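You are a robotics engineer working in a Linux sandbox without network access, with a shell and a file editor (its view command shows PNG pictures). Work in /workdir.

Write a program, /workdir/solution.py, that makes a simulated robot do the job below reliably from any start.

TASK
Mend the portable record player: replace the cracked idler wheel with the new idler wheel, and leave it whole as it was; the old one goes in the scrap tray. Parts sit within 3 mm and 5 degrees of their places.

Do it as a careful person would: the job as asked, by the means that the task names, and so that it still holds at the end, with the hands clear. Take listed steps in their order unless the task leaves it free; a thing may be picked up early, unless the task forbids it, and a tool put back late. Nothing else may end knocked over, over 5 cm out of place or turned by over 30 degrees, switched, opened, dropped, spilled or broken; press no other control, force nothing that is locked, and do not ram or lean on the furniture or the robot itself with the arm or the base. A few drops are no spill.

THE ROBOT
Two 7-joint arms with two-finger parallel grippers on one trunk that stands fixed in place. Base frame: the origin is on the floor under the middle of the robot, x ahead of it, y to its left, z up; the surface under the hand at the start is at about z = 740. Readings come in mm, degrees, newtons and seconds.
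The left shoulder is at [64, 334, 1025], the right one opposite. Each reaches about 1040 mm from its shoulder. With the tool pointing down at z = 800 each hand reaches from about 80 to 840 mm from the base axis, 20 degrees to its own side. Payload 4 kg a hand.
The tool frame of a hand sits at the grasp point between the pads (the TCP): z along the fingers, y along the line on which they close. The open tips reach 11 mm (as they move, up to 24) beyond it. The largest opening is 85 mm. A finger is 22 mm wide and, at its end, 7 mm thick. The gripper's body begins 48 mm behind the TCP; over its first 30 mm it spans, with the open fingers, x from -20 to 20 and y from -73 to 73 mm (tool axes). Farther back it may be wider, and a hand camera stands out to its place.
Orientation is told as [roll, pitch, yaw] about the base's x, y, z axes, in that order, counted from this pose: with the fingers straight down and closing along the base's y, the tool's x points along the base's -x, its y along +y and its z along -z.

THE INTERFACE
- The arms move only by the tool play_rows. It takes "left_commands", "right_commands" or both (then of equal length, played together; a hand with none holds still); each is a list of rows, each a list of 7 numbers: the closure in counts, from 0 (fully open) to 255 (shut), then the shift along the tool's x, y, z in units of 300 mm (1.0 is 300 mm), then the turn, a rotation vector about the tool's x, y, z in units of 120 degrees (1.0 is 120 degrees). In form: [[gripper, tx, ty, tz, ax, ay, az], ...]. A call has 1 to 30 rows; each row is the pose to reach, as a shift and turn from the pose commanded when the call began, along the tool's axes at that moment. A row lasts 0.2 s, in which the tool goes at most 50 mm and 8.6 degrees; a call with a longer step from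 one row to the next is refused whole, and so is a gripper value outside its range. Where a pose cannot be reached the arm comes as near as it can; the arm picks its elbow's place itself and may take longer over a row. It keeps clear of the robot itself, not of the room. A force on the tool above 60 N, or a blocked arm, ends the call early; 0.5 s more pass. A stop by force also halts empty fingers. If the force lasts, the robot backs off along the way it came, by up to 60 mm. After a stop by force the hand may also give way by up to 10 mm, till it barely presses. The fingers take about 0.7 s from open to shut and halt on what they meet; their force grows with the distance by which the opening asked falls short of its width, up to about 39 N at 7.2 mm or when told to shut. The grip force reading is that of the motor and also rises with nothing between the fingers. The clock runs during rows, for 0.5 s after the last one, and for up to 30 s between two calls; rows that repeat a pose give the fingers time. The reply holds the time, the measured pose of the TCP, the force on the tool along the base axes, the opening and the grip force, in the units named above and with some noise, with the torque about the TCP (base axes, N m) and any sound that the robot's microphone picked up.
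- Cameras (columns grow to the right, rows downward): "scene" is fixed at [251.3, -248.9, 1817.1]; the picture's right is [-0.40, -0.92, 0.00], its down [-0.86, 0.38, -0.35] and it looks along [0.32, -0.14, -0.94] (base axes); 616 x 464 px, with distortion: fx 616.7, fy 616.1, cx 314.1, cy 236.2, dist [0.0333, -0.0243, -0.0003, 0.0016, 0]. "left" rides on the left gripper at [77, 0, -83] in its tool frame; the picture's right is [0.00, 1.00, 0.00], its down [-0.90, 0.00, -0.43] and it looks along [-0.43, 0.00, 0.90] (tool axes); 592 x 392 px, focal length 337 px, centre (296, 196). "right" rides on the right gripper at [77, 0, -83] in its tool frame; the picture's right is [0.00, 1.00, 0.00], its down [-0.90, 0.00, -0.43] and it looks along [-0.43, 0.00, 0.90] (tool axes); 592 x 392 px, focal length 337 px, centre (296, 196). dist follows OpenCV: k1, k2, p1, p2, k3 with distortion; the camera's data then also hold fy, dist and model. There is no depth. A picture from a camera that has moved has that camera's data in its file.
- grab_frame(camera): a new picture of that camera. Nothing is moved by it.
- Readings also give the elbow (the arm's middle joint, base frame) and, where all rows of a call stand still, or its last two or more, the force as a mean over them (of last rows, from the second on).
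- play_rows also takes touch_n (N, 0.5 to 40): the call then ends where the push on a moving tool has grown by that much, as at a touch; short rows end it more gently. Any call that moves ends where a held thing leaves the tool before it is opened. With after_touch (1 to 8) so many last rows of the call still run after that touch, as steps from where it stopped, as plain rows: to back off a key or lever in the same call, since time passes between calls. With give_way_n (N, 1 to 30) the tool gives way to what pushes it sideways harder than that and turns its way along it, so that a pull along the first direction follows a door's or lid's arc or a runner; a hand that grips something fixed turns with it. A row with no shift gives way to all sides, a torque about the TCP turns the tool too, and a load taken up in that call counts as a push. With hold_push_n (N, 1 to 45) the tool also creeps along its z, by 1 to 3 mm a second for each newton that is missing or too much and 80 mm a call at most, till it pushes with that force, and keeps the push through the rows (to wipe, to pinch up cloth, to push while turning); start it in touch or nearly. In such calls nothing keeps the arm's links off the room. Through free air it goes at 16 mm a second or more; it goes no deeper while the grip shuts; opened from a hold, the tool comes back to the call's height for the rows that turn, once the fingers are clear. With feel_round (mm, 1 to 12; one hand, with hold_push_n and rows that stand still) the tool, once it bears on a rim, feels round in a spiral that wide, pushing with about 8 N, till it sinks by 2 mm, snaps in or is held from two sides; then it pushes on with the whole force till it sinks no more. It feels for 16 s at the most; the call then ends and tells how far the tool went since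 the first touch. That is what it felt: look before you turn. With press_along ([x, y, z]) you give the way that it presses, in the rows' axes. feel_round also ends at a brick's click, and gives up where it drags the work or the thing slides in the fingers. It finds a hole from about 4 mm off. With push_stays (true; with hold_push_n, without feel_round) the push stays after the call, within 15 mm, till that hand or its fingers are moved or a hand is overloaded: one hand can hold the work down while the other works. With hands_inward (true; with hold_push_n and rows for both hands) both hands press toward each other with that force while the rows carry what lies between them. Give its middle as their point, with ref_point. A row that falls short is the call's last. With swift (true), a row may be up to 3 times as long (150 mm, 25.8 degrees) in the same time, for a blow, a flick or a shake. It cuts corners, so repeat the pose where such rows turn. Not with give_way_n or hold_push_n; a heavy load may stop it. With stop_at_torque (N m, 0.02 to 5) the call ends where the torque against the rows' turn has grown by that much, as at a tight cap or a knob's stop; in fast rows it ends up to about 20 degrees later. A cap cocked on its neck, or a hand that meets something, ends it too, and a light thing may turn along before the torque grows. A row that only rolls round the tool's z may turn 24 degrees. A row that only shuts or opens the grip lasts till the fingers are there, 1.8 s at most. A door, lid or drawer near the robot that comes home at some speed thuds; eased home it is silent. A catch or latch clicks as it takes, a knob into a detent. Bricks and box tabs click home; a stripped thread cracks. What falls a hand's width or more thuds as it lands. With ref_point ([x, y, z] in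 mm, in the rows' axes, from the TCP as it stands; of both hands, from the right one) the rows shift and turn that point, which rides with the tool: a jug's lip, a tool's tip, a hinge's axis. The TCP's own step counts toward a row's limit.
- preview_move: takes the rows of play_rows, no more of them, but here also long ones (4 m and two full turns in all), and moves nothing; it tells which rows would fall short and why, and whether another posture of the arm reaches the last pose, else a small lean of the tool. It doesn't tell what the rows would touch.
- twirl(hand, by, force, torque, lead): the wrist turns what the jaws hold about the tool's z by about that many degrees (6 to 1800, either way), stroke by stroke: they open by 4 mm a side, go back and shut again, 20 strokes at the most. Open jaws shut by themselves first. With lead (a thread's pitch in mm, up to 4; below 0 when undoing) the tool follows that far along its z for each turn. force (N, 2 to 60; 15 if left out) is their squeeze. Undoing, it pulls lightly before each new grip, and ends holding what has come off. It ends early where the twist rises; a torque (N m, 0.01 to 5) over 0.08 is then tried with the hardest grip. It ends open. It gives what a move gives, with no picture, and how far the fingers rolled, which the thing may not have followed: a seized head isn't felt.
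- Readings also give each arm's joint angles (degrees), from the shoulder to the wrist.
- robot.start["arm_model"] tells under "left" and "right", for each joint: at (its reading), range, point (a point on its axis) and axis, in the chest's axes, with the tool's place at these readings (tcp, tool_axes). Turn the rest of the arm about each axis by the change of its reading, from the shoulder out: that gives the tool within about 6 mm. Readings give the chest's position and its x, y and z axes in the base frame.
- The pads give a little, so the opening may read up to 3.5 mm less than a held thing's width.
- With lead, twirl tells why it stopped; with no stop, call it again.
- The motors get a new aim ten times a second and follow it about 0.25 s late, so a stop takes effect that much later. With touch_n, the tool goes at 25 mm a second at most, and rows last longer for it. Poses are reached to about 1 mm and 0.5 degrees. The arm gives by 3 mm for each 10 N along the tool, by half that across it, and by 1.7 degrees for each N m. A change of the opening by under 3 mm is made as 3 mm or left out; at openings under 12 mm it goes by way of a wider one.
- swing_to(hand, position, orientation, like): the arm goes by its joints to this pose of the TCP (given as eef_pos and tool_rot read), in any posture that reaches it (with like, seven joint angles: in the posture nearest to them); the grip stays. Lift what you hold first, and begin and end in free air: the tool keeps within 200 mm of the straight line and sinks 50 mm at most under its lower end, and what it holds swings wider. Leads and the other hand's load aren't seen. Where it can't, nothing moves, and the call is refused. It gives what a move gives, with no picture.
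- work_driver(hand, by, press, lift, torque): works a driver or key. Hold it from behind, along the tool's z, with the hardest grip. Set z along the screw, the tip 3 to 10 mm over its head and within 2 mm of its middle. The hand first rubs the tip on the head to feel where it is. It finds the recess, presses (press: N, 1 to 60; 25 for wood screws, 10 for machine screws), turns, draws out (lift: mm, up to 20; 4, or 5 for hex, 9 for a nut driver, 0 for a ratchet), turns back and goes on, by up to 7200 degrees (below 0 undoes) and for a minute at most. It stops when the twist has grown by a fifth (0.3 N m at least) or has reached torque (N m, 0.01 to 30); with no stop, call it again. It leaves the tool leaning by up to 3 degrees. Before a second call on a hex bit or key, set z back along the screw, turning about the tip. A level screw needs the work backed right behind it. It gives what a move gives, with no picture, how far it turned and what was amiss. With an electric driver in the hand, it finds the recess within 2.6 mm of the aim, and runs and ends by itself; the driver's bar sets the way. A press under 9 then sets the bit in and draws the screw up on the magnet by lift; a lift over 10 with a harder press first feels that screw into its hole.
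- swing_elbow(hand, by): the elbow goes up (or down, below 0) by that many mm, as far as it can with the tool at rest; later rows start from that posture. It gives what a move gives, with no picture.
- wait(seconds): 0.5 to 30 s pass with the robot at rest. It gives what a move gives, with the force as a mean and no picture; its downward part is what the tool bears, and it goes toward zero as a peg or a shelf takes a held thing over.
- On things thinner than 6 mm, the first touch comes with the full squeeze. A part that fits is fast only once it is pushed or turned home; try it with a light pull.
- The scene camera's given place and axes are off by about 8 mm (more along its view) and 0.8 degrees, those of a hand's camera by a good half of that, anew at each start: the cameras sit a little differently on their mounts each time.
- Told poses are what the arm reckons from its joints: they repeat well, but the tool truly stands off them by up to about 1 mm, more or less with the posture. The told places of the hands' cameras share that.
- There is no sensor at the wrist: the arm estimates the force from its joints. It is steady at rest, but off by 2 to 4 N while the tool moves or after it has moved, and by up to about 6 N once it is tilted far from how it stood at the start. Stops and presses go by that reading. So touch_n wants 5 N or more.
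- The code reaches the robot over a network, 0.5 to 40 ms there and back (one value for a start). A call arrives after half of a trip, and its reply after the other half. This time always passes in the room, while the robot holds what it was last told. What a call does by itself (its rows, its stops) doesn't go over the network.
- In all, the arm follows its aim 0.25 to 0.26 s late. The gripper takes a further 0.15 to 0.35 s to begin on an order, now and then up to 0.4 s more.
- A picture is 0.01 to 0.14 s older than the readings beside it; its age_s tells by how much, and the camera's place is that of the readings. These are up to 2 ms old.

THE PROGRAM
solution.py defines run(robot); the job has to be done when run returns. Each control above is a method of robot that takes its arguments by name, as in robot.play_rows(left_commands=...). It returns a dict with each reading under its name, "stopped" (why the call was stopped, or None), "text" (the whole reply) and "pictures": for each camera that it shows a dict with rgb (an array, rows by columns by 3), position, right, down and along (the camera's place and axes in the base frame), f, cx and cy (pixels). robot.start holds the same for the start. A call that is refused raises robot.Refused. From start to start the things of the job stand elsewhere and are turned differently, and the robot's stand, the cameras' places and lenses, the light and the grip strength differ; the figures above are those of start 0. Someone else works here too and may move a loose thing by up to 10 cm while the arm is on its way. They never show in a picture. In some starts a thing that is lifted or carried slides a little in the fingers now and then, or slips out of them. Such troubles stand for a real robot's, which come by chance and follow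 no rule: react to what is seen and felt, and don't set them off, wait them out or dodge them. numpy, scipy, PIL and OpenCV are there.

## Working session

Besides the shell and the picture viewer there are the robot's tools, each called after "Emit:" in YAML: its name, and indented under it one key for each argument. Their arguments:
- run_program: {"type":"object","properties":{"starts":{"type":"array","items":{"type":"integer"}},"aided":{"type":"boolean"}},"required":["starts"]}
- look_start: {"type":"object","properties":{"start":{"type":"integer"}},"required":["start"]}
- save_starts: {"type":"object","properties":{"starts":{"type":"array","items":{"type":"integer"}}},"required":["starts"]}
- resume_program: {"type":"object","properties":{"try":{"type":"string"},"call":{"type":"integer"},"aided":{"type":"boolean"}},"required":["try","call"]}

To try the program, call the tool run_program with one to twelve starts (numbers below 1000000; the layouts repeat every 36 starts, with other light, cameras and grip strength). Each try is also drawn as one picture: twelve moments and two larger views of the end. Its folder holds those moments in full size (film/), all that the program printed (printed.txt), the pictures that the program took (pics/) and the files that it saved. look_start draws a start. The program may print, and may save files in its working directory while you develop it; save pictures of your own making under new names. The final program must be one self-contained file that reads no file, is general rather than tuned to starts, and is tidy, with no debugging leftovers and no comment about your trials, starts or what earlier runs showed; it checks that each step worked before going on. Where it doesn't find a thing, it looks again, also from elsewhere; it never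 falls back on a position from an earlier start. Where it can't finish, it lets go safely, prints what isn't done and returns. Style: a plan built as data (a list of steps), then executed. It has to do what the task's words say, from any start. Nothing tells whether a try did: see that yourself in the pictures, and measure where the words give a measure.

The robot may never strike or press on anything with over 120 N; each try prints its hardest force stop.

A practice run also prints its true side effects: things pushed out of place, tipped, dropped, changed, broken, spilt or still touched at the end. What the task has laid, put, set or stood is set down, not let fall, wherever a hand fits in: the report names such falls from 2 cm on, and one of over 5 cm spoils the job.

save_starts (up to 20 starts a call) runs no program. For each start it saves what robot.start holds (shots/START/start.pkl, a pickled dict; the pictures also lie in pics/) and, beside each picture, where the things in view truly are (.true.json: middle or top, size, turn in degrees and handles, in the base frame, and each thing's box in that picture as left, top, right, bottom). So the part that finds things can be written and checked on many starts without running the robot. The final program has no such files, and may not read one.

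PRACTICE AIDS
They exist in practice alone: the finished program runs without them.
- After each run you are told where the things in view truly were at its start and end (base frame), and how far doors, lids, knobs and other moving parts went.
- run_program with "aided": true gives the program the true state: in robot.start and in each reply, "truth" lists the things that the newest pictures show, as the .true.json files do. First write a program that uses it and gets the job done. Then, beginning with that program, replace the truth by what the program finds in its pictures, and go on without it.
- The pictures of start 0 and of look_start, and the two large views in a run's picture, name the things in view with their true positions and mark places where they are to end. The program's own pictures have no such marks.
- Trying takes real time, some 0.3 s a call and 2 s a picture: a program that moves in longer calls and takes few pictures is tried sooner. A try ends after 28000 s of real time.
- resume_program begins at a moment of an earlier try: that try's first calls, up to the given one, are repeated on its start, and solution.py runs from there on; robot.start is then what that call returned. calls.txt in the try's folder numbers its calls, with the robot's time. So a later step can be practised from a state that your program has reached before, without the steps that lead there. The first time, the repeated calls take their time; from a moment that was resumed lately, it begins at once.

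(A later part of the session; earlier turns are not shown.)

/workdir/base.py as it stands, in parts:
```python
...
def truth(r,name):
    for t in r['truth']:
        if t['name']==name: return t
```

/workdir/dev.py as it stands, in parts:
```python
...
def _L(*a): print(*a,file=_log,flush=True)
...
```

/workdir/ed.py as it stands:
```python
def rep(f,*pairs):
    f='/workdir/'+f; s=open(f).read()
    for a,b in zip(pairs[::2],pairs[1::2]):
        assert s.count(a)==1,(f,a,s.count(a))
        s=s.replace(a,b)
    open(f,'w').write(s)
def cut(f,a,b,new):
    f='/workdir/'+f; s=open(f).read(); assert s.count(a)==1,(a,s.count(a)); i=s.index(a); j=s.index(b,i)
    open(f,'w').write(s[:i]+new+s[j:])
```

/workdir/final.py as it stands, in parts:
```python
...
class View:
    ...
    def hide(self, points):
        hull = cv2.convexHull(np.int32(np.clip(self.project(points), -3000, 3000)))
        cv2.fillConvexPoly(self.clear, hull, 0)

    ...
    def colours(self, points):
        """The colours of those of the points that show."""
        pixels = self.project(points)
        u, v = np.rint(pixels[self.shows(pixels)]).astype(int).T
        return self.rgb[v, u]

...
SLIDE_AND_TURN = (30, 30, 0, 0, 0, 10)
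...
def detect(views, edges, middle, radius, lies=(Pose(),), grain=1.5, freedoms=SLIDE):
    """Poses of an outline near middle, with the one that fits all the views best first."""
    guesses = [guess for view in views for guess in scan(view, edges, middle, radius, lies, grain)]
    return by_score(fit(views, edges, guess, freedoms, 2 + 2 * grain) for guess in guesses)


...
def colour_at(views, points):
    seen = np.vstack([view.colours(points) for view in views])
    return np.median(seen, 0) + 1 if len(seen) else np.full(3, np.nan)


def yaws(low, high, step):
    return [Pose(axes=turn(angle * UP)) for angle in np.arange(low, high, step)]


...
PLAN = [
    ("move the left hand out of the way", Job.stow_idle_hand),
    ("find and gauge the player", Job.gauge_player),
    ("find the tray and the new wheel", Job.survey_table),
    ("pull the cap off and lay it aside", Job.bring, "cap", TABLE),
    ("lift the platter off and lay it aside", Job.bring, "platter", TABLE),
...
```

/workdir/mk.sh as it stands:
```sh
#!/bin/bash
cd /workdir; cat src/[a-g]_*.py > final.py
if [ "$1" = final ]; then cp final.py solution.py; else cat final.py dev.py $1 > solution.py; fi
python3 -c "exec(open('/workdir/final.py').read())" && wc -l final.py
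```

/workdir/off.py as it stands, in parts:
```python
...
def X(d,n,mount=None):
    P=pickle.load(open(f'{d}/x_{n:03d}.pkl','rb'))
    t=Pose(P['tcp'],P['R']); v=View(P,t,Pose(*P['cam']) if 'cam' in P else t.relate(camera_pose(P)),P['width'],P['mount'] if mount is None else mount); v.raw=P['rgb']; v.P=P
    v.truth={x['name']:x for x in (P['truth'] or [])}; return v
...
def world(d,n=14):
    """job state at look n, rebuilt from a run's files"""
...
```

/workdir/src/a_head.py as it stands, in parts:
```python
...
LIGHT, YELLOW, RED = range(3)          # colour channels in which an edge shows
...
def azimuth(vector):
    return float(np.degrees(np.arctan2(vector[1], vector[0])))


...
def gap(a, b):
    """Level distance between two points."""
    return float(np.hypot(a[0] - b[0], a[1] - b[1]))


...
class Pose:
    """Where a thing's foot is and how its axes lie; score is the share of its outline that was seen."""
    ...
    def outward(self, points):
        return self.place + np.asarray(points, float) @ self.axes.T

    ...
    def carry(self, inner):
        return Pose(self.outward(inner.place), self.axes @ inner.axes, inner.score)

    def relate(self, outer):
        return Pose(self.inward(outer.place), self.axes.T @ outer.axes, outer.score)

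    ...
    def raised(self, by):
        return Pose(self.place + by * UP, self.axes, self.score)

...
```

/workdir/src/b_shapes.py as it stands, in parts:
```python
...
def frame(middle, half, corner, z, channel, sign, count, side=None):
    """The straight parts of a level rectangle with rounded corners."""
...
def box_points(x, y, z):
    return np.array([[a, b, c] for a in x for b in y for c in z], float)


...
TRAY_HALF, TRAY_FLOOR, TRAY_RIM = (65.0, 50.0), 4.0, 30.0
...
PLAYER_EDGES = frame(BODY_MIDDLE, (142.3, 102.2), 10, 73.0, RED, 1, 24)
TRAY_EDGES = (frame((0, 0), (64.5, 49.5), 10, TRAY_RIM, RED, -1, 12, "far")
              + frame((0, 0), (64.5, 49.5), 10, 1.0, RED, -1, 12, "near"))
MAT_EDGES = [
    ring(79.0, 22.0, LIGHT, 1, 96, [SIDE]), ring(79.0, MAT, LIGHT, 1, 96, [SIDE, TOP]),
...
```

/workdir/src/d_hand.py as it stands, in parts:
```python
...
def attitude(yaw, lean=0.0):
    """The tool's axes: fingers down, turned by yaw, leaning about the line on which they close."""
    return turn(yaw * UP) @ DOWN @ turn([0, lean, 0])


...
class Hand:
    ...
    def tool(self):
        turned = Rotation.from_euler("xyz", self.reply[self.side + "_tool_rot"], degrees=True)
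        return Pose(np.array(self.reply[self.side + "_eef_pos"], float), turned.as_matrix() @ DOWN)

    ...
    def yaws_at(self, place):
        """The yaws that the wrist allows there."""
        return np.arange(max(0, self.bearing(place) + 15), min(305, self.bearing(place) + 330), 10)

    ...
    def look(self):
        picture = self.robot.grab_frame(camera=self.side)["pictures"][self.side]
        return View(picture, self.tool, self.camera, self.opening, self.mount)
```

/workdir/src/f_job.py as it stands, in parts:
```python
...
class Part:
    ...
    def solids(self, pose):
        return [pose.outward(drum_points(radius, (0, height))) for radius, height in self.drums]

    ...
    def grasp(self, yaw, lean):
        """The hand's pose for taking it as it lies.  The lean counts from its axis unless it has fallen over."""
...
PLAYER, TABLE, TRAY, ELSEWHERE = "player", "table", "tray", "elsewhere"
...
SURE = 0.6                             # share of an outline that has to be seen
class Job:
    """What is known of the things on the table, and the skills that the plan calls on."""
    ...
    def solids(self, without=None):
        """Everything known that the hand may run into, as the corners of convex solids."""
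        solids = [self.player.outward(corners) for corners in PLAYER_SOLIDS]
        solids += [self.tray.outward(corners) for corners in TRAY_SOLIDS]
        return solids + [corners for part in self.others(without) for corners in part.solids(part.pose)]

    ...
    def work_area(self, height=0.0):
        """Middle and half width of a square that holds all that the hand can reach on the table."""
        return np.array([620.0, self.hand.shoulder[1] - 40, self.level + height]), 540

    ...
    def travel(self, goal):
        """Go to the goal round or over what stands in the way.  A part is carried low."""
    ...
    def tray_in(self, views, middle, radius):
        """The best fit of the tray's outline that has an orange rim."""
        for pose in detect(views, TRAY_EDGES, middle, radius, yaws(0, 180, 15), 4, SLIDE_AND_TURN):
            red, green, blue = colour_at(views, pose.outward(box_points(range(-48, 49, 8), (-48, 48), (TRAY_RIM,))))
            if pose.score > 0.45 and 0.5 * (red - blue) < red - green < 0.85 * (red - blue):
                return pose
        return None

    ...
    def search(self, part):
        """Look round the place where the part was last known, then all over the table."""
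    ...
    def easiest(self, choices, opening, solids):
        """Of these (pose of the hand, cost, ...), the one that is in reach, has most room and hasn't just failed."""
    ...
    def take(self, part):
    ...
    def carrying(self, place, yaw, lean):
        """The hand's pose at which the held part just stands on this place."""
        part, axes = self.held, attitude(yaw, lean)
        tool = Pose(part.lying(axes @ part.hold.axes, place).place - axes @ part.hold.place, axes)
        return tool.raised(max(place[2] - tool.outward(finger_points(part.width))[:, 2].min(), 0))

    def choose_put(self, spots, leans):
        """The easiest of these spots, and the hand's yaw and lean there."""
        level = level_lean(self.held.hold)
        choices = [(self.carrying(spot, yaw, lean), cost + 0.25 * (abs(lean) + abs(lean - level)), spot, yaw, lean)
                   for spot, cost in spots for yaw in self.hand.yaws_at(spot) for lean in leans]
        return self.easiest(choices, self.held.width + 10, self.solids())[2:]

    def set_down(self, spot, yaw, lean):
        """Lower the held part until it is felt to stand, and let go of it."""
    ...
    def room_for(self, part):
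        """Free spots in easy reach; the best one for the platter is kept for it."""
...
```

View /tmp/a.png

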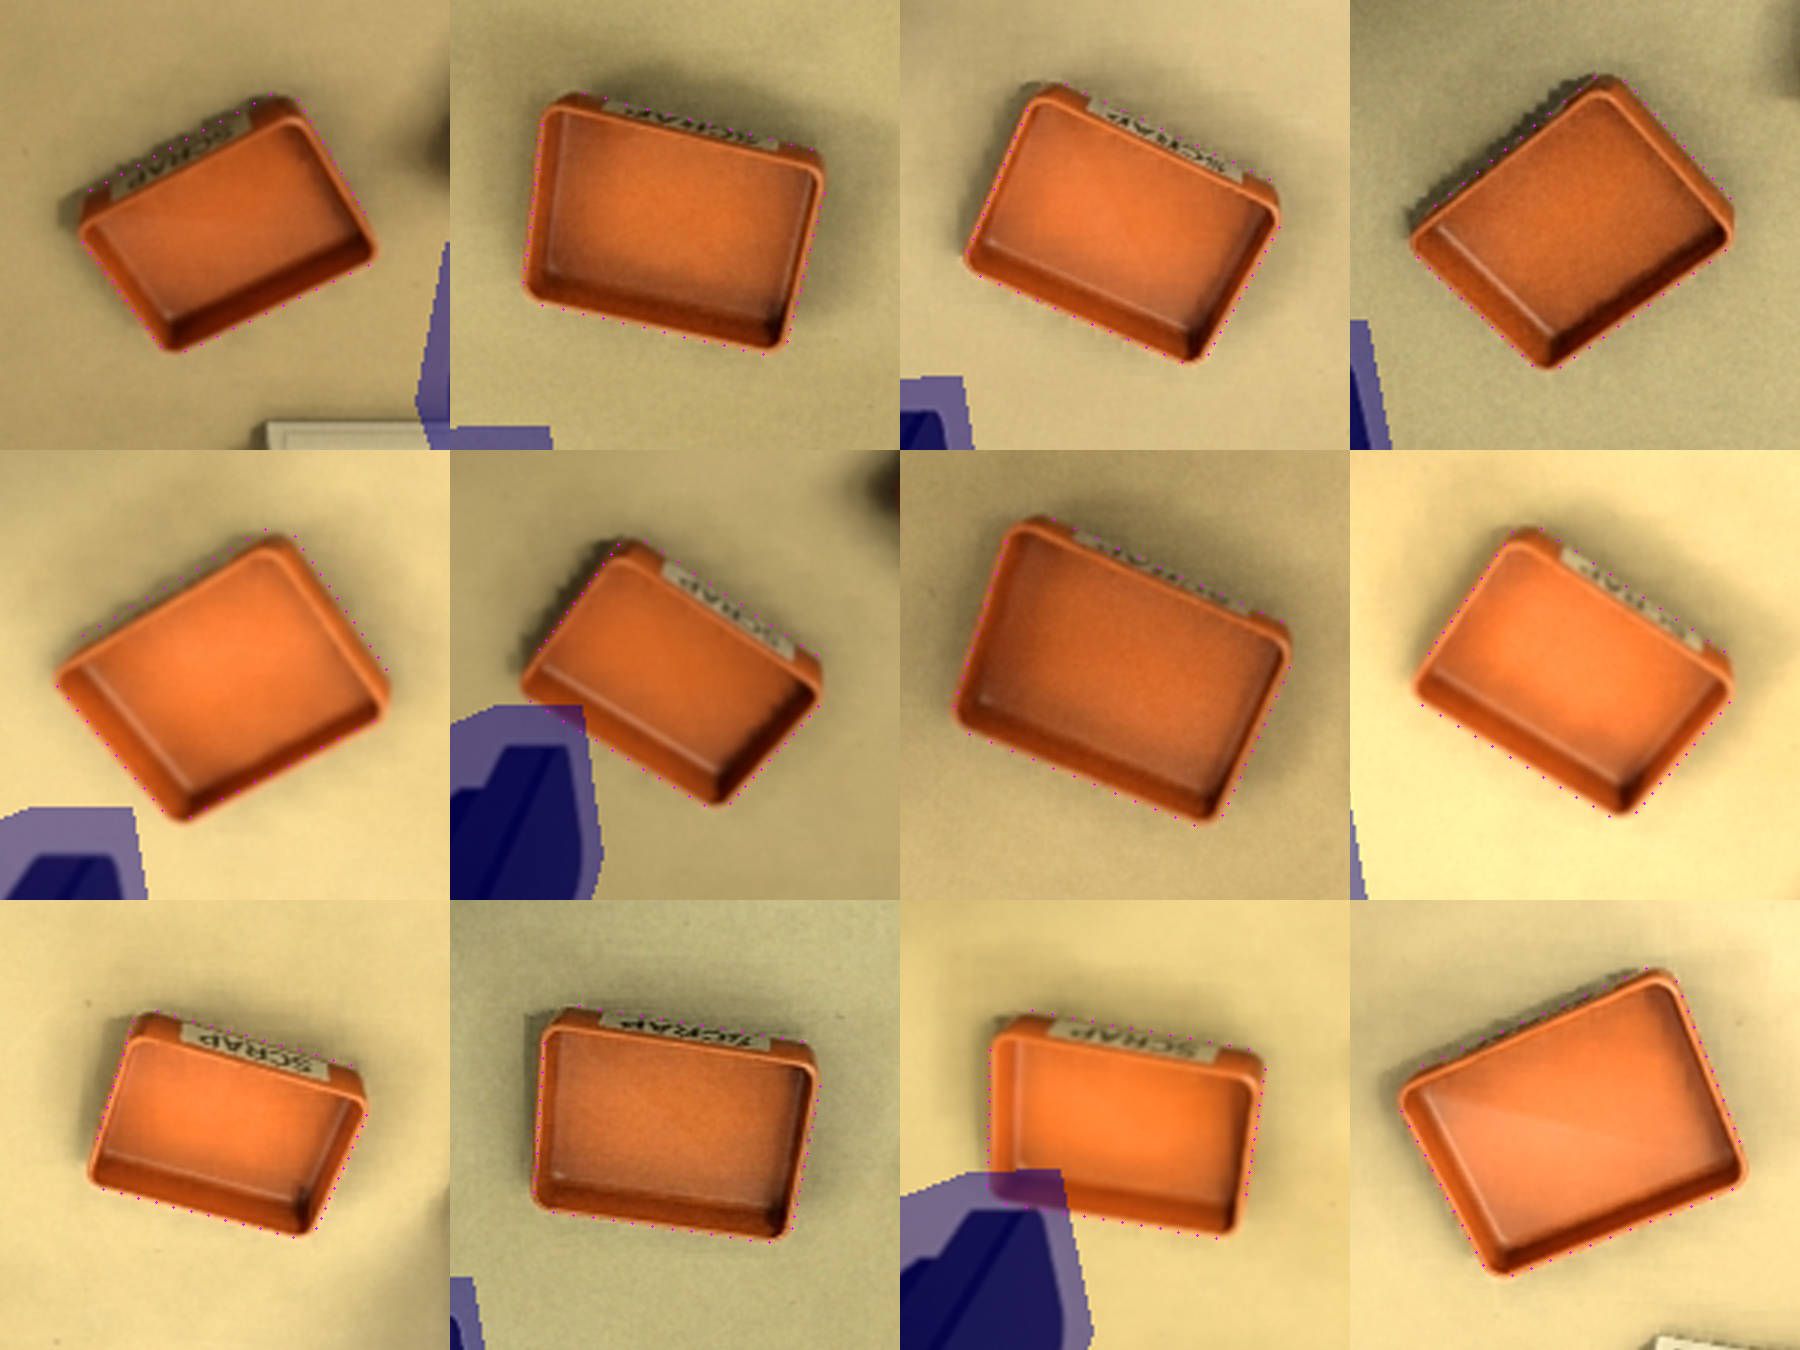

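```bash
cd /workdir && python3 - <<'E'
from ed import *
cut('src/b_shapes.py','TRAY_EDGES = (','MAT_EDGES = [','''TRAY_EDGES = (frame((0, 0), TRAY_HALF, 10, TRAY_RIM, RED, -1, 12, "far")
              + frame((0, 0), TRAY_HALF, 10, 8.0, RED, -1, 12, "near")[0::2]
              + frame((0, 0), TRAY_HALF, 10, 25.0, RED, -1, 12, "near")[1::2])          # a label covers the long wall
TRAY_BRIM = np.vstack([box_points(range(-52, 53, 8), (-48, 48), (29,)), box_points((-63, 63), range(-36, 37, 8), (29,))])
''')
cut('src/f_job.py','            red, green, blue = colour_at(views, pose.outward(box_points(range(-48','        return None','''            red, green, blue = np.vstack([view.colours(pose.outward(TRAY_BRIM)) for view in views]).T
            orange = (red - blue > 0.45 * red) & (0.5 * (red - blue) < red - green) & (red - green < 0.85 * (red - blue))
            if pose.score > 0.45 and orange.sum() > 0.85 * len(orange):
                return pose
''')
E
cat > t14.py <<'E'
from off import *
for d in sorted(glob.glob('runs/01[23]_*'))[int(sys.argv[1])::2]:
    j=world(d); V=j.first_views; t0=time.time()
    t=[v.truth['idler scrap'] for v in V if 'idler scrap' in v.truth][0]; c=np.array(t['top'])
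    tr=j.tray_in(V,*j.work_area())
    al=detect(V,TRAY_EDGES,*j.work_area(),yaws(0,180,15),4,SLIDE_AND_TURN)
    hue=[]
    for p in al[:6]:
        r,g,b=(np.vstack([v.colours(p.outward(TRAY_BRIM)) for v in V])+1).T; ok=(0.5*(r-b)<r-g)&(r-g<0.85*(r-b))&(r-b>0.45*r)
        hue.append((round(gap(p.place,c)),round(float(p.score),2),round(float(ok.mean()),2)))
    cl=[]
    for n in range(24,34):
        v=X(d,n)
        if v.P['held'] and v.P['held'][0]=='old wheel' and gap(v.tool.place,c)<60:
            for s in j.parts['old wheel'].solids(v.tool.carry(Pose(*v.P['held'][1:]))): v.hide(s)
            s=detect([v],TRAY_EDGES,tr.place,12,[Pose(axes=tr.axes)],4,SLIDE_AND_TURN)[0]; cl.append((round(v.tool.place[2]-740),round(gap(s.place,c),1),round(float(s.score),2)))
    print(d[5:],tr and round(gap(tr.place,c),1),list(dict.fromkeys(hue)),cl,flush=True)
E
(python3 t14.py 0 > /tmp/o0 & python3 t14.py 1 > /tmp/o1; wait); cat /tmp/o0 /tmp/o1; ./mk.sh
```

```text
012_start14 0.7 [(1, 1.0, 1.0), (27, 0.43, 0.68), (574, 0.38, 0.14), (738, 0.36, 0.0)] [(136, 0.9, 0.94), (73, 1.2, 0.91)]
012_start4 1.2 [(1, 0.92, 1.0), (409, 0.52, 0.23), (410, 0.52, 0.23), (245, 0.34, 0.16)] [(137, 1.9, 0.86), (74, 3.6, 0.71)]
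013_start1 2.4 [(2, 0.98, 1.0), (842, 0.55, 0.0), (19, 0.43, 0.69), (24, 0.42, 0.76), (497, 0.35, 0.28), (626, 0.33, 0.03)] [(146, 2.7, 0.83), (79, 2.7, 0.65)]
013_start11 1.5 [(2, 0.94, 1.0), (460, 0.68, 0.68), (445, 0.54, 0.57), (26, 0.46, 0.63)] [(137, 1.6, 0.86), (72, 2.6, 0.69)]
013_start13 1.3 [(1, 0.96, 1.0), (250, 0.36, 0.13), (234, 0.36, 0.07), (755, 0.34, 0.0)] [(142, 0.3, 0.97), (78, 0.7, 1.0)]
013_start5 1.3 [(1, 0.91, 1.0), (414, 0.56, 0.0), (408, 0.43, 0.0), (638, 0.41, 0.0), (484, 0.4, 0.2)] [(144, 0.8, 1.0), (78, 0.8, 1.0)]
013_start7 0.7 [(1, 1.0, 1.0), (439, 0.76, 0.36), (440, 0.5, 0.22), (630, 0.44, 0.56), (630, 0.44, 0.55), (31, 0.43, 0.56)] [(140, 0.1, 1.0), (76, 0.3, 0.97)]
013_start9 1.4 [(1, 0.88, 1.0), (517, 0.88, 0.24), (639, 0.46, 0.46), (23, 0.46, 0.71), (320, 0.44, 0.18)] [(138, 0.4, 1.0), (72, 1.9, 0.79)]
012_start2 0.8 [(1, 0.96, 1.0), (821, 0.54, 0.0), (366, 0.44, 0.0)] [(138, 1.1, 0.94), (73, 1.1, 0.91)]
013_start0 0.7 [(1, 1.0, 1.0), (29, 0.56, 0.65), (330, 0.42, 0.03), (865, 0.38, 0.0)] [(139, 0.2, 0.97), (75, 0.2, 0.84)]
013_start10 1.2 [(1, 0.88, 1.0), (1, 0.86, 1.0), (623, 0.42, 0.47), (624, 0.42, 0.53), (27, 0.42, 0.76)] [(143, 0.2, 1.0), (78, 0.6, 1.0)]
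013_start12 1.0 [(1, 0.91, 1.0), (1, 0.9, 1.0), (812, 0.61, 0.0), (277, 0.57, 0.0), (491, 0.5, 0.07)] [(140, 0.7, 1.0), (141, 0.4, 1.0), (75, 0.5, 1.0)]
013_start3 1.3 [(1, 0.98, 1.0), (1, 0.96, 1.0), (384, 0.53, 0.28)] [(139, 1.1, 0.91), (72, 1.4, 0.91)]
013_start6 0.2 [(0, 1.0, 1.0), (401, 0.49, 0.21), (22, 0.42, 0.77), (693, 0.38, 0.0)] [(137, 0.6, 1.0), (298, 0.1, 1.0), (300, 0.3, 1.0), (299, 0.8, 1.0), (138, 0.5, 0.97), (299, 0.5, 1.0), (300, 0.4, 1.0), (299, 0.4, 1.0), (138, 0.3, 1.0)]
013_start8 2.3 [(2, 0.91, 1.0), (423, 0.75, 0.0)] [(142, 1.2, 0.9), (78, 1.0, 0.9)]
1344 final.py
```

```bash
cd /workdir && python3 - <<'E'
from ed import *
rep('src/f_job.py','pose.score > 0.45 and orange.sum() > 0.85 * len(orange)','pose.score > SURE and orange.sum() > 0.9 * len(orange)')
E
./mk.sh
```

```text
1344 final.py
```

Emit:
run_program:
  starts: [7,15]
  aided: true

```text
start 7: the program ran to its end; ended at 373 s after 176 calls; force stops 0; side effects: none; picture: runs/015_start7/film.png
truly, at the start (base frame, mm): portable record player middle [508.0, -380.0, 801.0], turned -75.0 degrees; new idler wheel middle [571.0, -135.0, 746.0], turned 115.0 degrees; silver platter middle [502.0, -340.0, 835.0], turned -75.0 degrees; spindle cap middle [502.0, -340.0, 861.0], turned -75.0 degrees; idler scrap top [625.0, -816.0, 744.0], turned -69.0 degrees; scrap tray middle [625.0, -816.0, 755.0], turned -69.0 degrees; spares carton middle [865.0, -20.0, 795.0], turned -86.0 degrees; leaflet middle [817.0, -483.0, 873.0], turned -91.0 degrees
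truly, at the end (base frame, mm): portable record player middle [507.0, -380.0, 801.0], turned -75.0 degrees; new idler wheel middle [473.0, -390.0, 825.0], turned 113.0 degrees; silver platter middle [502.0, -340.0, 835.0], turned -75.0 degrees; spindle cap middle [502.0, -340.0, 861.0], turned -77.0 degrees; cracked idler wheel middle [625.0, -816.0, 750.0], turned -169.0 degrees; idler scrap top [625.0, -816.0, 744.0], turned -69.0 degrees; leaflet middle [817.0, -483.0, 873.0], turned -91.0 degrees
  ! stopped in row 3 (right hand): it sank and bears again, or is held from two sides; the commanded pose is now the measure ['the right tool went since the first touch: [-1.4, -0.6, 0.0]']
put the platter back: the platter isn't where it was
  inspect platter  [394.1 -99.8 739.8] err [-0.1 -0.2  0.2] tilt 0/0
  ! stopped in row 6 (right hand): the held thing left the tool; the commanded pose is now the measured one []
put the platter back: the arm was stopped: stopped in row 6 (right hand): the held thing left the tool; the commanded pose is now the measured one
  inspect platter  [389.5 -99.7 739.8] err [-0.5 -0.3  0.2] tilt 0/0
  slid platter [ 0.1 -0.2  2.3] 0.1
The player is mended and whole; the old wheel is in the scrap tray.

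start 15: the program ran to its end; ended at 273 s after 132 calls; force stops 0; side effects: none; picture: runs/015_start15/film.png
truly, at the start (base frame, mm): portable record player middle [498.0, -525.0, 801.0], turned -93.0 degrees; new idler wheel middle [650.0, -256.0, 746.0], turned 120.0 degrees; silver platter middle [505.0, -486.0, 835.0], turned -93.0 degrees; spindle cap middle [505.0, -486.0, 861.0], turned -93.0 degrees; idler scrap top [554.0, -794.0, 744.0], turned -109.0 degrees
truly, at the end (base frame, mm): portable record player middle [498.0, -525.0, 801.0], turned -93.0 degrees; new idler wheel middle [463.0, -524.0, 825.0], turned 124.0 degrees; silver platter middle [505.0, -486.0, 835.0], turned -93.0 degrees; spindle cap middle [505.0, -486.0, 861.0], turned -94.0 degrees; cracked idler wheel middle [557.0, -795.0, 750.0], turned -39.0 degrees; idler scrap top [555.0, -794.0, 744.0], turned -109.0 degrees; leaflet middle [804.0, -552.0, 873.0], turned -90.0 degrees; scrap tray middle [555.0, -794.0, 755.0], turned -109.0 degrees
The player is mended and whole; the old wheel is in the scrap tray.
```

```bash
cd /workdir && sed -n '/> survey_table/,$p' runs/015_start7/log.txt | cut -c1-230
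```

```text
  > survey_table
  > tray_in [ 620.  -375.2  739.8] 540
     (array([ 624.4, -815.7,  739.8]), 111, np.float64(0.98))
     err [ 0.1  0.7 -0.3] tilt 0/0 0.983739837398374
  > bring cap table
  > take cap
  > untwist
  > easiest 41.3
     chosen [ 501.9 -340.1  879.7] yaw 95 lean 0 
      way 21 len 4 low [155 155 155 204]
      play 89.0 7  [ 501.5 -339.7  952.8] 95 w 42.1 F [-0.1, 0.0, -1.0] J [  0  23   1  95  -1  62 -83]  
  > follow cap
      look 12 [ 501.5 -339.7  952.8] 
     cap [ 502.1 -340.4  852.8] 0.92  err [-0.1  0.4 -0.3] tilt 0/0
      play 92.3 13 {'touch_n': 9} [ 502.4 -339.9  905. ] 95 w 42.1 F [-0.2, 0.0, 2.5] J [  0  27   2 100  -1  54 -83]  
  > follow cap
      look 13 [ 502.4 -339.9  905. ] 
     cap [ 502.3 -339.9  852.8] 0.82  err [-0.3 -0.1 -0.3] tilt 0/0
      play 94.3 7 {'touch_n': 9} [ 501.3 -340.1  879.3] 95 w 42.1 F [0.3, 0.7, 1.6] J [  0  29   2 102  -1  49 -82]  
      play 95.8 2  [ 502.  -340.1  879.9] 95 w 21.4 F [0.3, 0.6, 1.1] J [ -1  29   2 102  -1  50 -82]  
      look 14 [ 502.  -340.1  879.9] 
      play 99.6 16  [ 502.  -339.9  914.2] 95 w 21.4 F [-0.5, 0.3, -1.2] J [  0  26   2  99  -1  56 -82]  ['heard: pop']
     hold [-0.  -0.4 27.1] 0.82 level 0
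  > put_on_table cap
  > easiest 31.3
     chosen [ 671.5 -192.   766.9] yaw 68 lean 0 
      way 21 len 16 low [140 140 140 137 125 116 116 116  91  91  91  88  64  25  25  25]
      play 104.7 21  [ 672.  -192.9  792.4] 68 w 21.4 F [-0.6, -0.1, -0.8] J [  16   57    8   63   -8   61 -120]  
      look 15 [ 672.  -192.9  792.4] held err [-0.4 -0.1  0.2] tilt 0/0.1
  > check_hold
      play 106.2 4 {'touch_n': 9} [ 671.3 -191.7  778.6] 68 w 21.4 F [-0.6, 1.3, 0.0] J [  16   58    8   63   -8   59 -120]  
      play 109.1 15 {'touch_n': 6.0} [ 671.8 -191.6  767.3] 68 w 21.4 F [0.1, 0.0, 1.4] J [  16   59    8   64   -8   58 -120] stopped in row 12 (right hand): the force on  
  > release 739.8
      play 110.5 2  [ 671.8 -191.6  767.3] 68 w 31.6 F [0.2, 0.0, 1.0] J [  16   59    8   64   -8   58 -120]  
      play 112.4 7  [ 671.9 -191.6  807.3] 68 w 31.6 F [0.2, 0.6, -0.9] J [  16   56    8   62   -8   63 -120]  
  > follow cap
      look 16 [ 671.9 -191.6  807.3] 
     cap [ 671.9 -191.7  739.8] 1.0  err [ 0.1 -0.3 -0.3] tilt 0/0
  > bring platter table
  > take platter
  > untwist
  > easiest 57.0
     chosen [ 501.9 -340.1  864.7] yaw 95 lean 0 
      way 21 len 10 low [ 72 130 130 130 155 155 167 167 167 189]
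      play 115.7 13  [ 501.7 -340.8  939.5] 95 w 57.7 F [-0.8, -0.8, -0.2] J [  2  24   5  97  -2  59 -81]  
  > follow platter
      look 17 [ 501.7 -340.8  939.5] 
     platter [ 501.8 -340.1  817.8] 0.92  err [0.2 0.1 0.2] tilt 0/0
      play 119.0 13 {'touch_n': 9} [ 501.9 -339.8  888.9] 95 w 57.7 F [0.2, 1.0, 0.3] J [  1  28   3 101  -2  51 -82]  
  > follow platter
      look 18 [ 501.9 -339.8  888.9] 
     platter [ 501.9 -340.2  817.8] 0.91  err [0.1 0.2 0.2] tilt 0/0
      play 121.0 7 {'touch_n': 9} [ 502.2 -340.   865.1] 95 w 57.7 F [1.4, 0.2, -0.4] J [  1  30   3 103  -2  47 -82]  
      play 122.5 2  [ 502.2 -339.9  865. ] 95 w 37.1 F [1.4, 0.2, -0.3] J [  1  30   3 103  -2  47 -82]  
      look 19 [ 502.2 -339.9  865. ] 
      play 126.3 16  [ 501.8 -340.7  899.8] 95 w 37.1 F [-1.7, 0.9, -5.5] J [  1  27   4 100  -2  53 -82]  
     hold [ 0.  -0.1 47.2] 0.9 level 0
  > put_on_table platter
  > easiest 47.0
     chosen [431.9 -15.9 787. ] yaw 96 lean 0 
      way 21 len 20 low [140 140 140 140 140 140 140  91  91  91  91  91  91  25  25  25  25  25  25  25]
      play 132.6 27  [431.7 -15.6 812.9] 95 w 37.1 F [-0.7, -1.0, -3.2] J [  40   40    0   96   -1   44 -124]  
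      look 20 [431.7 -15.6 812.9] held err [ 0.3 -0.5  0.3] tilt 0/0.4
  > check_hold
      play 134.1 4 {'touch_n': 9} [431.7 -15.8 798.6] 95 w 37.1 F [1.0, -0.2, -2.5] J [  41   41    1   97    0   42 -124]  
      play 137.1 15 {'touch_n': 6.0} [432.4 -15.9 787.2] 96 w 37.1 F [1.0, 0.1, -1.1] J [  41   42    1   97    0   40 -124] stopped in row 12 (right hand): the force on  
  > release 739.8
      play 138.4 2  [432.4 -15.9 787.4] 96 w 46.8 F [2.3, 0.6, -0.6] J [  41   42    1   97    0   40 -124]  
      play 140.3 7  [432.5 -16.3 827.3] 96 w 46.8 F [0.5, 0.1, -2.4] J [  41   38    1   96   -1   46 -124]  
  > follow platter
      look 21 [432.5 -16.3 827.3] 
     platter [432.5 -16.1 739.8] 0.93  err [0.5 0.1 0.2] tilt 0/0
  > bring old wheel tray
  > take old wheel
  > untwist
  > easiest 63.5
     chosen [ 473.7 -389.1  842.9] yaw 95 lean 0 
      way 18 len 14 low [ 77  77  77  77  77  77 130 130 130 179 179 179 179 167]
      play 145.3 18  [ 472.3 -388.8  918.1] 95 w 64.0 F [0.7, -0.4, 0.1] J [ -4  23   5 104  -2  54 -74]  
  > follow old wheel
      look 22 [ 472.3 -388.8  918.1] 
     old wheel [ 473.7 -389.2  819.3] 0.99  err [ 0.3  0.2 -0.8] tilt 0/0
      play 148.6 13 {'touch_n': 9} [ 473.5 -388.7  867.5] 95 w 64.0 F [-0.2, -0.7, 1.1] J [ -4  27   5 107  -3  46 -74]  
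  > follow old wheel
      look 23 [ 473.5 -388.7  867.5] 
     old wheel [ 473.8 -389.1  819.3] 0.98  err [ 0.2  0.1 -0.8] tilt 0/0
      play 150.6 7 {'touch_n': 9} [ 474.1 -389.   843. ] 95 w 64.0 F [1.3, 0.6, 1.5] J [ -4  30   5 109  -4  41 -73]  
      play 152.7 2  [ 474.2 -389.5  843.2] 95 w 43.3 F [-1.6, -0.5, -0.3] J [ -5  30   5 109  -4  41 -73]  
      look 24 [ 474.2 -389.5  843.2] 
      play 156.4 16  [ 474.1 -389.4  878.3] 95 w 43.3 F [0.7, 0.2, -1.1] J [ -5  26   5 106  -4  47 -73]  
     hold [-0.7 -0.1 23.9] 0.91 level 0
  > put_in_tray old wheel
  > easiest 53.5
     chosen [ 621.  -815.6  770.3] yaw 0 lean -8 
      way 21 len 26 low [115 114 140 140 140 140 140 140 140 140 139 112  47  47  47  47  47  47  47  47  46  46  46  46  46  46]
      play 163.3 30  [ 619.6 -814.6  813.1] 0 w 43.3 F [-1.2, 0.2, -0.3] J [ -38   71   26   29  -31   78 -128]  
      play 164.2 2  [ 619.8 -814.9  811.5] 0 w 43.3 F [0.3, 0.0, 0.2] J [ -38   72   26   27  -31   79 -130]  
      look 25 [ 619.8 -814.9  811.5] held err [-0.8 -0.  -0.3] tilt 8/7.4
  > check_hold
      play 166.6 8 {'touch_n': 9} [ 620.9 -815.5  782.3] 0 w 43.3 F [0.8, -1.0, -0.2] J [ -38   73   26   30  -32   75 -128]  
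      play 169.6 15 {'touch_n': 6.0} [ 621.9 -816.3  770.5] 0 w 43.3 F [-1.6, 1.2, 0.7] J [ -38   74   26   30  -32   74 -128] stopped in row 12 (right hand): the force on  
  > release 743.8
      play 170.9 2  [ 621.9 -816.3  770.4] 0 w 53.0 F [-1.6, 1.1, 0.2] J [ -38   74   26   30  -32   74 -128]  
      play 173.0 8  [ 619.8 -814.4  810.5] 0 w 53.0 F [0.7, 0.6, -0.3] J [ -38   71   26   29  -31   78 -129]  
  > follow old wheel
      look 26 [ 619.8 -814.4  810.5] 
     old wheel [ 625.9 -816.2  743.8] 0.91  err [-0.9  0.2 -0.3] tilt 0/0
  > bring new wheel player
  > take new wheel
  > untwist
  > easiest 63.5
     chosen [ 570.9 -135.7  763.4] yaw 96 lean 0 
      way 16 len 22 low [ 85  85  85  85  85  85 154 179 179 179 179 179 179 179 130 130 130 130 130 130  88  88]
      play 179.5 28  [ 573.9 -135.9  839.4] 96 w 63.2 F [0.5, -0.6, 0.5] J [  24   44    7   81   -6   56 -100]  
  > follow new wheel
      look 27 [ 573.9 -135.9  839.4] 
     new wheel [ 570.6 -135.4  739.8] 1.0  err [ 0.4  0.4 -0.3] tilt 0/0
      play 182.7 13 {'touch_n': 9} [ 570.7 -135.2  787.5] 96 w 63.2 F [0.1, 0.3, 2.2] J [ 24  48   7  84  -7  48 -99]  
  > follow new wheel
      look 28 [ 570.7 -135.2  787.5] 
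     new wheel [ 570.6 -135.1  739.8] 1.0  err [ 0.4  0.1 -0.3] tilt 0/0
      play 184.8 7 {'touch_n': 9} [ 570.9 -135.5  763.9] 96 w 63.2 F [-0.3, 0.5, 0.8] J [ 24  50   6  85  -7  46 -99]  
      play 186.8 2  [ 570.7 -135.2  764.1] 96 w 43.3 F [0.5, -0.3, 0.7] J [ 25  50   7  85  -7  46 -99]  
      look 29 [ 570.7 -135.2  764.1] 
      play 188.6 6  [ 571.  -134.7  783.9] 96 w 43.3 F [-1.0, 0.6, -1.9] J [ 25  48   7  84  -7  48 -99]  
     hold [-0.  -0.1 24.3] 0.99 level 0
  > put_on_player new wheel
      way 21 len 22 low [ 20  20  20  20  20  20  20  20  20  91  91  91  91  91  91 113 113 137 137 137 137 114]
      play 195.0 29  [ 474.3 -389.5  878.5] 95 w 42.9 F [-1.0, 0.6, -0.6] J [ -1  26  11 107  -6  47 -70]  
      look 30 [ 474.3 -389.5  878.5] held err [ 0.5 -0.5  0.3] tilt 2/0.1
  > check_hold
  > slip_on new wheel
      play 196.3 3 {'touch_n': 9} [ 474.1 -388.7  866.8] 95 w 42.9 F [0.0, -0.1, -0.3] J [  0  28  11 107  -7  46 -71]  
      play 199.3 23 {'touch_n': 8} [ 474.2 -388.7  854.3] 95 w 42.9 F [-1.2, -0.4, 1.9] J [ -1  29  10 108  -7  44 -70] stopped in row 12 (right hand): the force on  
      play 206.9 3 {'hold_push_n': 10, 'feel_round': 4} [ 473.  -389.1  843.1] 95 w 42.9 F [0.3, 1.4, -0.1] J [ -1  30  10 110  -8  40 -69] stopped in row 3 (right hand): it sank and bears again, or is held from two sides; the com
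      play 208.5 7 {'touch_n': 10} [ 473.2 -389.1  843.1] 95 w 42.9 F [0.5, 2.0, 0.7] J [ -1  30  10 110  -8  41 -69] stopped in row 5 (right hand): the force on t 
  > release 819.3
      play 209.6 2  [ 473.2 -389.1  843.1] 95 w 53.8 F [0.8, 1.9, 0.1] J [ -1  30  10 110  -8  41 -69]  
      play 211.6 7  [ 472.2 -389.4  883.2] 95 w 53.8 F [1.5, -0.1, -0.5] J [  0  26  12 107  -6  47 -70]  
  > follow new wheel
      look 31 [ 472.2 -389.4  883.2] 
     new wheel [ 473.3 -389.6  819.3] 0.99  err [-0.3 -0.4 -0.8] tilt 0/0
  > bring platter player
  > take platter
  > untwist
  > easiest 57.0
     chosen [432.5 -16.1 786.7] yaw 95 lean 0 
      way 18 len 14 low [178 178 178 130 130 130 130 130 111 111 111 111 111 111]
      play 216.0 18  [433.1 -16.  862.1] 96 w 56.9 F [0.9, -1.0, -0.1] J [  45   35    8   94   -6   51 -119]  
  > follow platter
      look 32 [433.1 -16.  862.1] 
  X follow the platter isn't where it was
     platter [432.5 -16.1 739.8] 0.93 lost err [-38.5 -83.9   0.2] tilt 0/0
  X take the platter isn't where it was
  X bring the platter isn't where it was
  > recover
      play 218.0 7  [434.3 -15.9 934.6] 96 w 56.9 F [1.2, 1.3, 0.8] J [  46   30    9   88   -5   63 -120]  
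  > untwist
  > bring platter player
  > search platter
      play 219.6 5  [ 434.   -16.5 1040. ] 96 w 84.6 F [0.2, 0.6, -0.5] J [  46   25   10   76   -4   80 -121]  
      play 221.5 7  [ 450.8   25.2 1039.3] 66 w 84.6 F [1.3, 0.3, -0.1] J [  51   31   16   66   -8   84 -151]  
      look 33 [ 450.8   25.2 1039.3] 
      play 225.3 16  [ 388.6   -4.3 1040.2] 166 w 84.6 F [2.2, 1.0, 0.3] J [ 41  22  -6  80   2  78 -61]  
      look 34 [ 388.6   -4.3 1040.2] 
      play 229.0 16  [ 429.3  -62.  1039.9] 265 w 84.6 F [0.5, 0.3, -1.2] J [ 20  23 -24  81  10  78  41]  
      look 35 [ 429.3  -62.  1039.9] 
  > follow_player
  > sightings platter
     [(array([394.2, -99.6, 768.9]), 1, np.float64(0.99))] cpu 11
  > inspect platter
      way 21 len 6 low [174 174 174 174 174 174]
      play 242.3 10  [401.4 -59.1 924.9] 260 w 84.6 F [0.2, 0.6, 0.4] J [ 22  26 -22  99  11  57  31]  
      look 36 [401.4 -59.1 924.9] 
      way 21 len 16 low [174 174 174 174 174 174 174 174 174 174 174 174 174 174 174 174]
      play 246.7 18  [ 430.9 -113.3  924.6] 160 w 84.6 F [-0.6, 2.0, -0.4] J [ 32  24   3 100  -2  56 -49]  
      look 37 [ 430.9 -113.3  924.6] 
      way 21 len 16 low [174 174 174 174 174 174 174 174 174 174 174 174 174 174 174 174]
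      play 250.9 18  [ 374.7 -133.7  925.3] 60 w 84.6 F [0.1, -1.7, -1.0] J [  52   17   25  112   -9   53 -142]  
      look 38 [ 374.7 -133.7  925.3] 
     platter [394.1 -99.8 739.8] 0.0  err [-0.1 -0.2  0.2] tilt 0/0
  > take platter
  > untwist
  > easiest 57.0
     chosen [394.1 -99.8 786.7] yaw 90 lean 0 
      way 21 len 8 low [111 111 111 111 111 111 111 111]
      play 256.0 11  [393.9 -99.8 861.5] 90 w 56.9 F [0.8, -0.1, 1.0] J [  45   27   14  110   -9   44 -115]  
  > follow platter
      look 39 [393.9 -99.8 861.5] 
     platter [394.1 -99.6 739.8] 0.97  err [-0.1 -0.4  0.2] tilt 0/0
      play 259.2 13 {'touch_n': 9} [393.7 -99.6 811.4] 90 w 56.9 F [-0.6, 0.6, 0.3] J [  44   33   13  113  -12   35 -113]  
  > follow platter
      look 40 [393.7 -99.6 811.4] 
     platter [394.2 -99.7 739.8] 0.95  err [-0.2 -0.3  0.2] tilt 0/0
      play 261.2 7 {'touch_n': 9} [ 394.1 -100.3  786.4] 90 w 56.9 F [-1.0, 0.2, -0.1] J [  42   36   11  114  -13   32 -112]  
      play 263.2 2  [ 394.2 -100.   786.2] 90 w 37.8 F [-0.3, -0.8, -0.8] J [  42   36   11  114  -13   31 -112]  
      look 41 [ 394.2 -100.   786.2] 
      play 265.0 6  [394.3 -99.  806.9] 90 w 27.7 F [-0.8, -1.1, 0.9] J [  43   33   12  113  -12   35 -112] stopped in row 6 (right hand): the held thing left the tool; the commanded pose is now the measured one 
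  X take the arm was stopped: stopped in row 6 (right hand): the held thing left the tool; the commanded pose is now the measured one
  X bring the arm was stopped: stopped in row 6 (right hand): the held thing left the tool; the commanded pose is now the measured one
  > recover
      play 265.9 2  [394.1 -99.1 806.8] 90 w 0.0 F [-0.8, -1.1, 0.9] J [  43   33   12  113  -12   35 -112]  
      play 267.7 2  [394.1 -99.1 806.8] 90 w 46.8 F [-0.8, -1.1, 0.9] J [  43   33   12  113  -12   35 -112]  
      play 270.4 11  [394.  -99.  935.2] 90 w 46.8 F [-0.2, -0.4, -1.4] J [  47   20   17  104   -7   56 -118]  
  > untwist
  > bring platter player
  > search platter
      play 272.0 5  [ 393.8  -98.8 1039.7] 90 w 84.6 F [-0.4, -0.2, -1.0] J [  48   14   17   92   -4   75 -120]  
      play 273.9 7  [ 416.6  -59.9 1040.1] 60 w 84.6 F [-0.4, 0.1, -0.8] J [  52   20   22   84   -7   77 -150]  
      look 42 [ 416.6  -59.9 1040.1] 
      play 277.7 16  [ 352.5  -84.  1039.1] 160 w 84.6 F [0.1, 0.5, 0.2] J [ 43  11   4  96  -1  74 -59]  
      look 43 [ 352.5  -84.  1039.1] 
      play 281.4 16  [ 386.2 -143.5 1039.8] 260 w 84.6 F [-0.2, 0.9, 0.0] J [24 10 -6 96  1 74 49]  
      look 44 [ 386.2 -143.5 1039.8] 
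  > follow_player
  > sightings platter
     [(array([389.6, -99.6, 766.8]), 1, np.float64(0.95))] cpu 10
  > inspect platter
      way 21 len 6 low [172 172 172 172 172 172]
      play 294.5 10  [395.3 -59.9 923.3] 260 w 84.6 F [1.0, 0.9, 0.1] J [ 35  24  -6 100   3  56  39]  
      look 45 [395.3 -59.9 923.3] 
      way 21 len 16 low [172 172 172 172 172 172 172 172 172 172 172 172 172 172 172 172]
      play 298.7 18  [ 428.5 -113.2  922.9] 161 w 84.6 F [0.3, 0.9, 0.5] J [ 44  24  20 101 -10  56 -40]  
      look 46 [ 428.5 -113.2  922.9] 
      way 21 len 16 low [172 172 172 172 172 172 172 172 172 172 172 172 172 172 172 172]
      play 302.9 18  [ 369.5 -134.5  922.6] 61 w 84.6 F [0.0, 0.3, 0.7] J [  67   20   46  113  -17   54 -133]  
      look 47 [ 369.5 -134.5  922.6] 
     platter [389.5 -99.7 739.8] 0.0  err [-0.5 -0.3  0.2] tilt 0/0
  > take platter
  > untwist
  > easiest 57.0
     chosen [389.5 -99.7 786.7] yaw 90 lean 0 
      way 21 len 8 low [111 111 111 111 111 111 111 111]
      play 307.8 11  [389.5 -99.  861.4] 90 w 56.9 F [0.6, -1.0, -1.2] J [  58   29   32  111  -20   46 -104]  
  > follow platter
      look 48 [389.5 -99.  861.4] 
     platter [389.3 -99.5 739.8] 0.92  err [-0.3 -0.5  0.2] tilt 0/0
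      play 311.0 13 {'touch_n': 9} [389.1 -99.8 811.7] 91 w 56.9 F [0.1, 0.4, 0.7] J [  54   34   27  114  -25   38 -100]  
  > follow platter
      look 49 [389.1 -99.8 811.7] 
     platter [389.2 -99.6 739.8] 0.93  err [-0.2 -0.4  0.2] tilt 0/0
      play 313.1 7 {'touch_n': 9} [389.4 -99.6 786.4] 90 w 56.9 F [0.7, -0.4, -0.4] J [ 53  37  25 115 -28  33 -98]  
      play 314.9 2  [389.2 -99.8 786.3] 90 w 37.8 F [0.6, -0.1, -0.4] J [ 53  37  25 115 -28  33 -98]  
      look 50 [389.2 -99.8 786.3] 
      play 316.7 6  [388.9 -99.3 806.9] 90 w 37.8 F [0.0, -0.2, -5.2] J [  54   34   27  115  -26   36 -100]  
     hold [-0.1  0.1 46.5] 0.94 level 0
  > put_on_player platter
      way 21 len 18 low [ 20  20  20  91  91  91  91  91  91 140 140 140 140 140 140 140 140 128]
      play 322.3 25  [ 502.6 -340.2  914.5] 95 w 37.4 F [1.1, 0.9, -2.9] J [ 21  28  33  99 -17  58 -67]  
      look 51 [ 502.6 -340.2  914.5] held err [-0.5  0.2 -2. ] tilt 0/0.5
  > check_hold
  slid platter [ 0.1 -0.2  2.3] 0.1
  > slip_on platter
      play 323.6 3 {'touch_n': 9} [ 502.2 -340.1  905.2] 95 w 37.4 F [-0.9, 0.7, -3.9] J [ 21  29  32 100 -18  56 -66]  
      play 330.0 30 {'touch_n': 8} [ 502.3 -340.4  866.7] 95 w 37.4 F [1.4, 0.0, -0.8] J [ 19  32  30 103 -20  50 -64] stopped in row 30 (right hand): the force on  
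  > release 817.8
      play 331.4 2  [ 502.3 -340.4  866.8] 95 w 47.2 F [1.4, 0.1, 1.9] J [ 19  32  30 103 -20  50 -64]  
      play 333.3 7  [ 502.2 -340.3  906.6] 95 w 47.2 F [-1.0, -0.9, 0.3] J [ 21  28  32 100 -18  56 -66]  
  > follow platter
      look 52 [ 502.2 -340.3  906.6] 
     platter [ 502.3 -340.5  817.8] 0.9  err [-0.3  0.5  0.2] tilt 0/0
  > bring cap player
  > take cap
  > untwist
  > easiest 41.3
     chosen [ 671.9 -191.7  766.7] yaw 68 lean 0 
      way 21 len 10 low [155 155 155 155 155 130 130 130  91  91]
      play 336.8 14  [ 672.1 -191.4  842.3] 68 w 41.3 F [-0.2, -0.4, -2.9] J [  27   56   33   61  -29   71 -108]  
  > follow cap
      look 53 [ 672.1 -191.4  842.3] 
     cap [ 671.8 -191.7  739.8] 1.0  err [ 0.2 -0.3 -0.3] tilt 0/0
      play 340.1 13 {'touch_n': 9} [ 672.5 -192.4  791.4] 68 w 41.3 F [0.7, 1.1, -0.8] J [  26   59   32   63  -30   65 -107]  
  > follow cap
      look 54 [ 672.5 -192.4  791.4] 
     cap [ 671.9 -191.7  739.8] 1.0  err [ 0.1 -0.3 -0.3] tilt 0/0
      play 342.1 7 {'touch_n': 9} [ 671.3 -191.6  766.7] 68 w 41.3 F [0.6, 0.6, 1.0] J [  26   61   31   64  -31   62 -106]  
      play 343.6 2  [ 671.3 -191.6  767. ] 68 w 21.4 F [0.2, 0.2, 1.4] J [  26   61   31   64  -31   62 -106]  
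      look 55 [ 671.3 -191.6  767. ] 
      play 345.4 6  [ 671.8 -191.1  787.2] 68 w 21.4 F [-0.5, -1.1, -2.4] J [  26   60   32   63  -30   64 -106]  
     hold [-0.3 -0.3 27.2] 0.95 level 0
  > put_on_player cap
      way 21 len 16 low [ 20  20  64  88  91  91  91 116 116 116 125 137 140 140 140 146]
      play 350.2 21  [ 501.6 -339.5  914.1] 95 w 21.4 F [-0.4, 0.4, -1.0] J [ 21  28  32 100 -17  57 -68]  
      look 56 [ 501.6 -339.5  914.1] held err [0.1 0.2 0.6] tilt 0/0.4
  > check_hold
  > slip_on cap
      play 351.7 4 {'touch_n': 9} [ 501.6 -339.7  900.9] 95 w 21.4 F [0.2, -0.2, 1.5] J [ 20  29  32 101 -18  55 -67]  
      play 355.8 21 {'touch_n': 8} [ 502.1 -340.8  880.8] 95 w 21.4 F [-0.8, 0.8, 2.0] J [ 19  31  30 102 -19  52 -65] stopped in row 18 (right hand): the force on  
  > release 852.8
      play 357.1 2  [ 502.1 -340.8  880.8] 95 w 31.6 F [-0.5, 0.6, 1.0] J [ 19  31  30 102 -19  52 -65]  
      play 359.0 7  [ 501.7 -340.7  920.9] 95 w 31.6 F [0.9, -0.1, -0.2] J [ 20  27  32  99 -17  58 -67]  
  > follow cap
      look 57 [ 501.7 -340.7  920.9] 
     cap [ 501.9 -340.4  852.8] 0.68  err [0.1 0.4 0.7] tilt 0/0
  > press_cap_home
  > bring cap player
  > feel_top [ 501.9 -340.4  869.4] 8
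      play 360.5 4  [ 501.8 -340.   901.4] 95 w 0.0 F [-0.5, 0.4, 1.3] J [ 20  29  31 101 -18  55 -66]  
      play 362.7 14 {'touch_n': 6.0} [ 502.8 -339.9  894.8] 95 w 0.0 F [0.5, 0.1, 1.2] J [ 20  29  31 101 -18  54 -66] stopped in row 8 (right hand): the force on t 
      play 363.4 1 {'touch_n': 20} [ 502.7 -340.1  894.7] 95 w 0.0 F [-0.1, 0.5, 4.6] J [ 20  29  31 102 -18  54 -66]  
      play 364.4 2 {'touch_n': 20} [ 502.9 -340.   894.6] 95 w 0.0 F [-1.4, 0.1, 8.6] J [ 20  29  31 102 -18  54 -66]  
      play 365.3 2 {'touch_n': 20} [ 502.9 -340.   894.4] 95 w 0.0 F [-1.8, 0.8, 14.4] J [ 20  29  31 102 -18  54 -66]  
      play 366.2 2 {'touch_n': 20} [ 502.2 -340.   893.4] 95 w 0.0 F [-1.9, 0.7, 19.0] J [ 20  29  31 102 -18  53 -66]  ['heard: snap']
      play 368.2 7  [ 502.1 -340.   924.1] 95 w 0.0 F [-1.1, -0.4, -1.0] J [ 21  27  32  99 -16  58 -68]  
  SHORT [ 502.2 -340.   933.4] ["right joints allow a turn about the tool's z of: [150.0, -320.0]"]
      play 369.1 2  [ 502.4 -340.2  933.4] 95 w 0.0 F [-0.3, -0.1, -0.1] J [ 21  26  32  98 -16  60 -69]  
  > check_and_withdraw
      way 21 len 4 low [183 183 183 184]
      play 371.7 6  [ 501.6 -339.8  934.3] 95 w 85.0 F [1.0, 0.6, 0.2] J [ 21  26  32  98 -16  60 -68]  
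  > follow platter
      look 58 [ 501.6 -339.8  934.3] 
     platter [ 502.  -340.5  817.8] 0.79  err [-0.   0.5  0.2] tilt 0/0
  > follow cap
      look 59 [ 501.6 -339.8  934.3] 
     cap [ 501.7 -340.3  852.8] 0.85  err [ 0.3  0.3 -0.3] tilt 0/0
      play 373.4 5  [ 501.6 -339.8 1040. ] 95 w 85.0 F [1.0, 0.7, -1.4] J [ 22  20  34  85 -11  78 -72]  
```

```bash
cd /workdir && cat > e7.py <<'E'

def tumble(job,name,gl,pl):
    part=job.parts[name]; _L('  >>> TUMBLE',name,gl,pl)
    if part.lost: job.search(part)
    if part is not job.held:
        pose=part.pose
        turns=job.hand.yaws_at(pose.place) if not 1<pose.tilt<179 else azimuth(pose.hinge)+np.array([-90,90])
        ch=[]
        for y in turns:
            t=part.grasp(y,gl); ch.append((t,-0.5*Pose(axes=attitude(0,pl)).carry(t.relate(pose)).tilt))
        g=pose.relate(job.easiest(ch,part.width+20,job.solids(part))[0])
        job.choose_grasp=lambda p: g
        try: job.take(part)
        finally: del job.choose_grasp
    where=job.choose_put(job.room_for(part),[pl]); job.travel(job.carrying(*where).raised(25)); job.look(); job.set_down(*where)
    part.lost=True
PLAN[3:]=[('t1',tumble,'new wheel',-45,70),('right wheel',Job.bring,'new wheel',TABLE),
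          ('cap',Job.bring,'cap',TABLE),('t2',tumble,'cap',-32,60),('t3',tumble,'cap',-32,60),('right cap',Job.bring,'cap',TABLE)]
ATTEMPTS=5
E
./mk.sh e7.py
```

```text
1344 final.py
```

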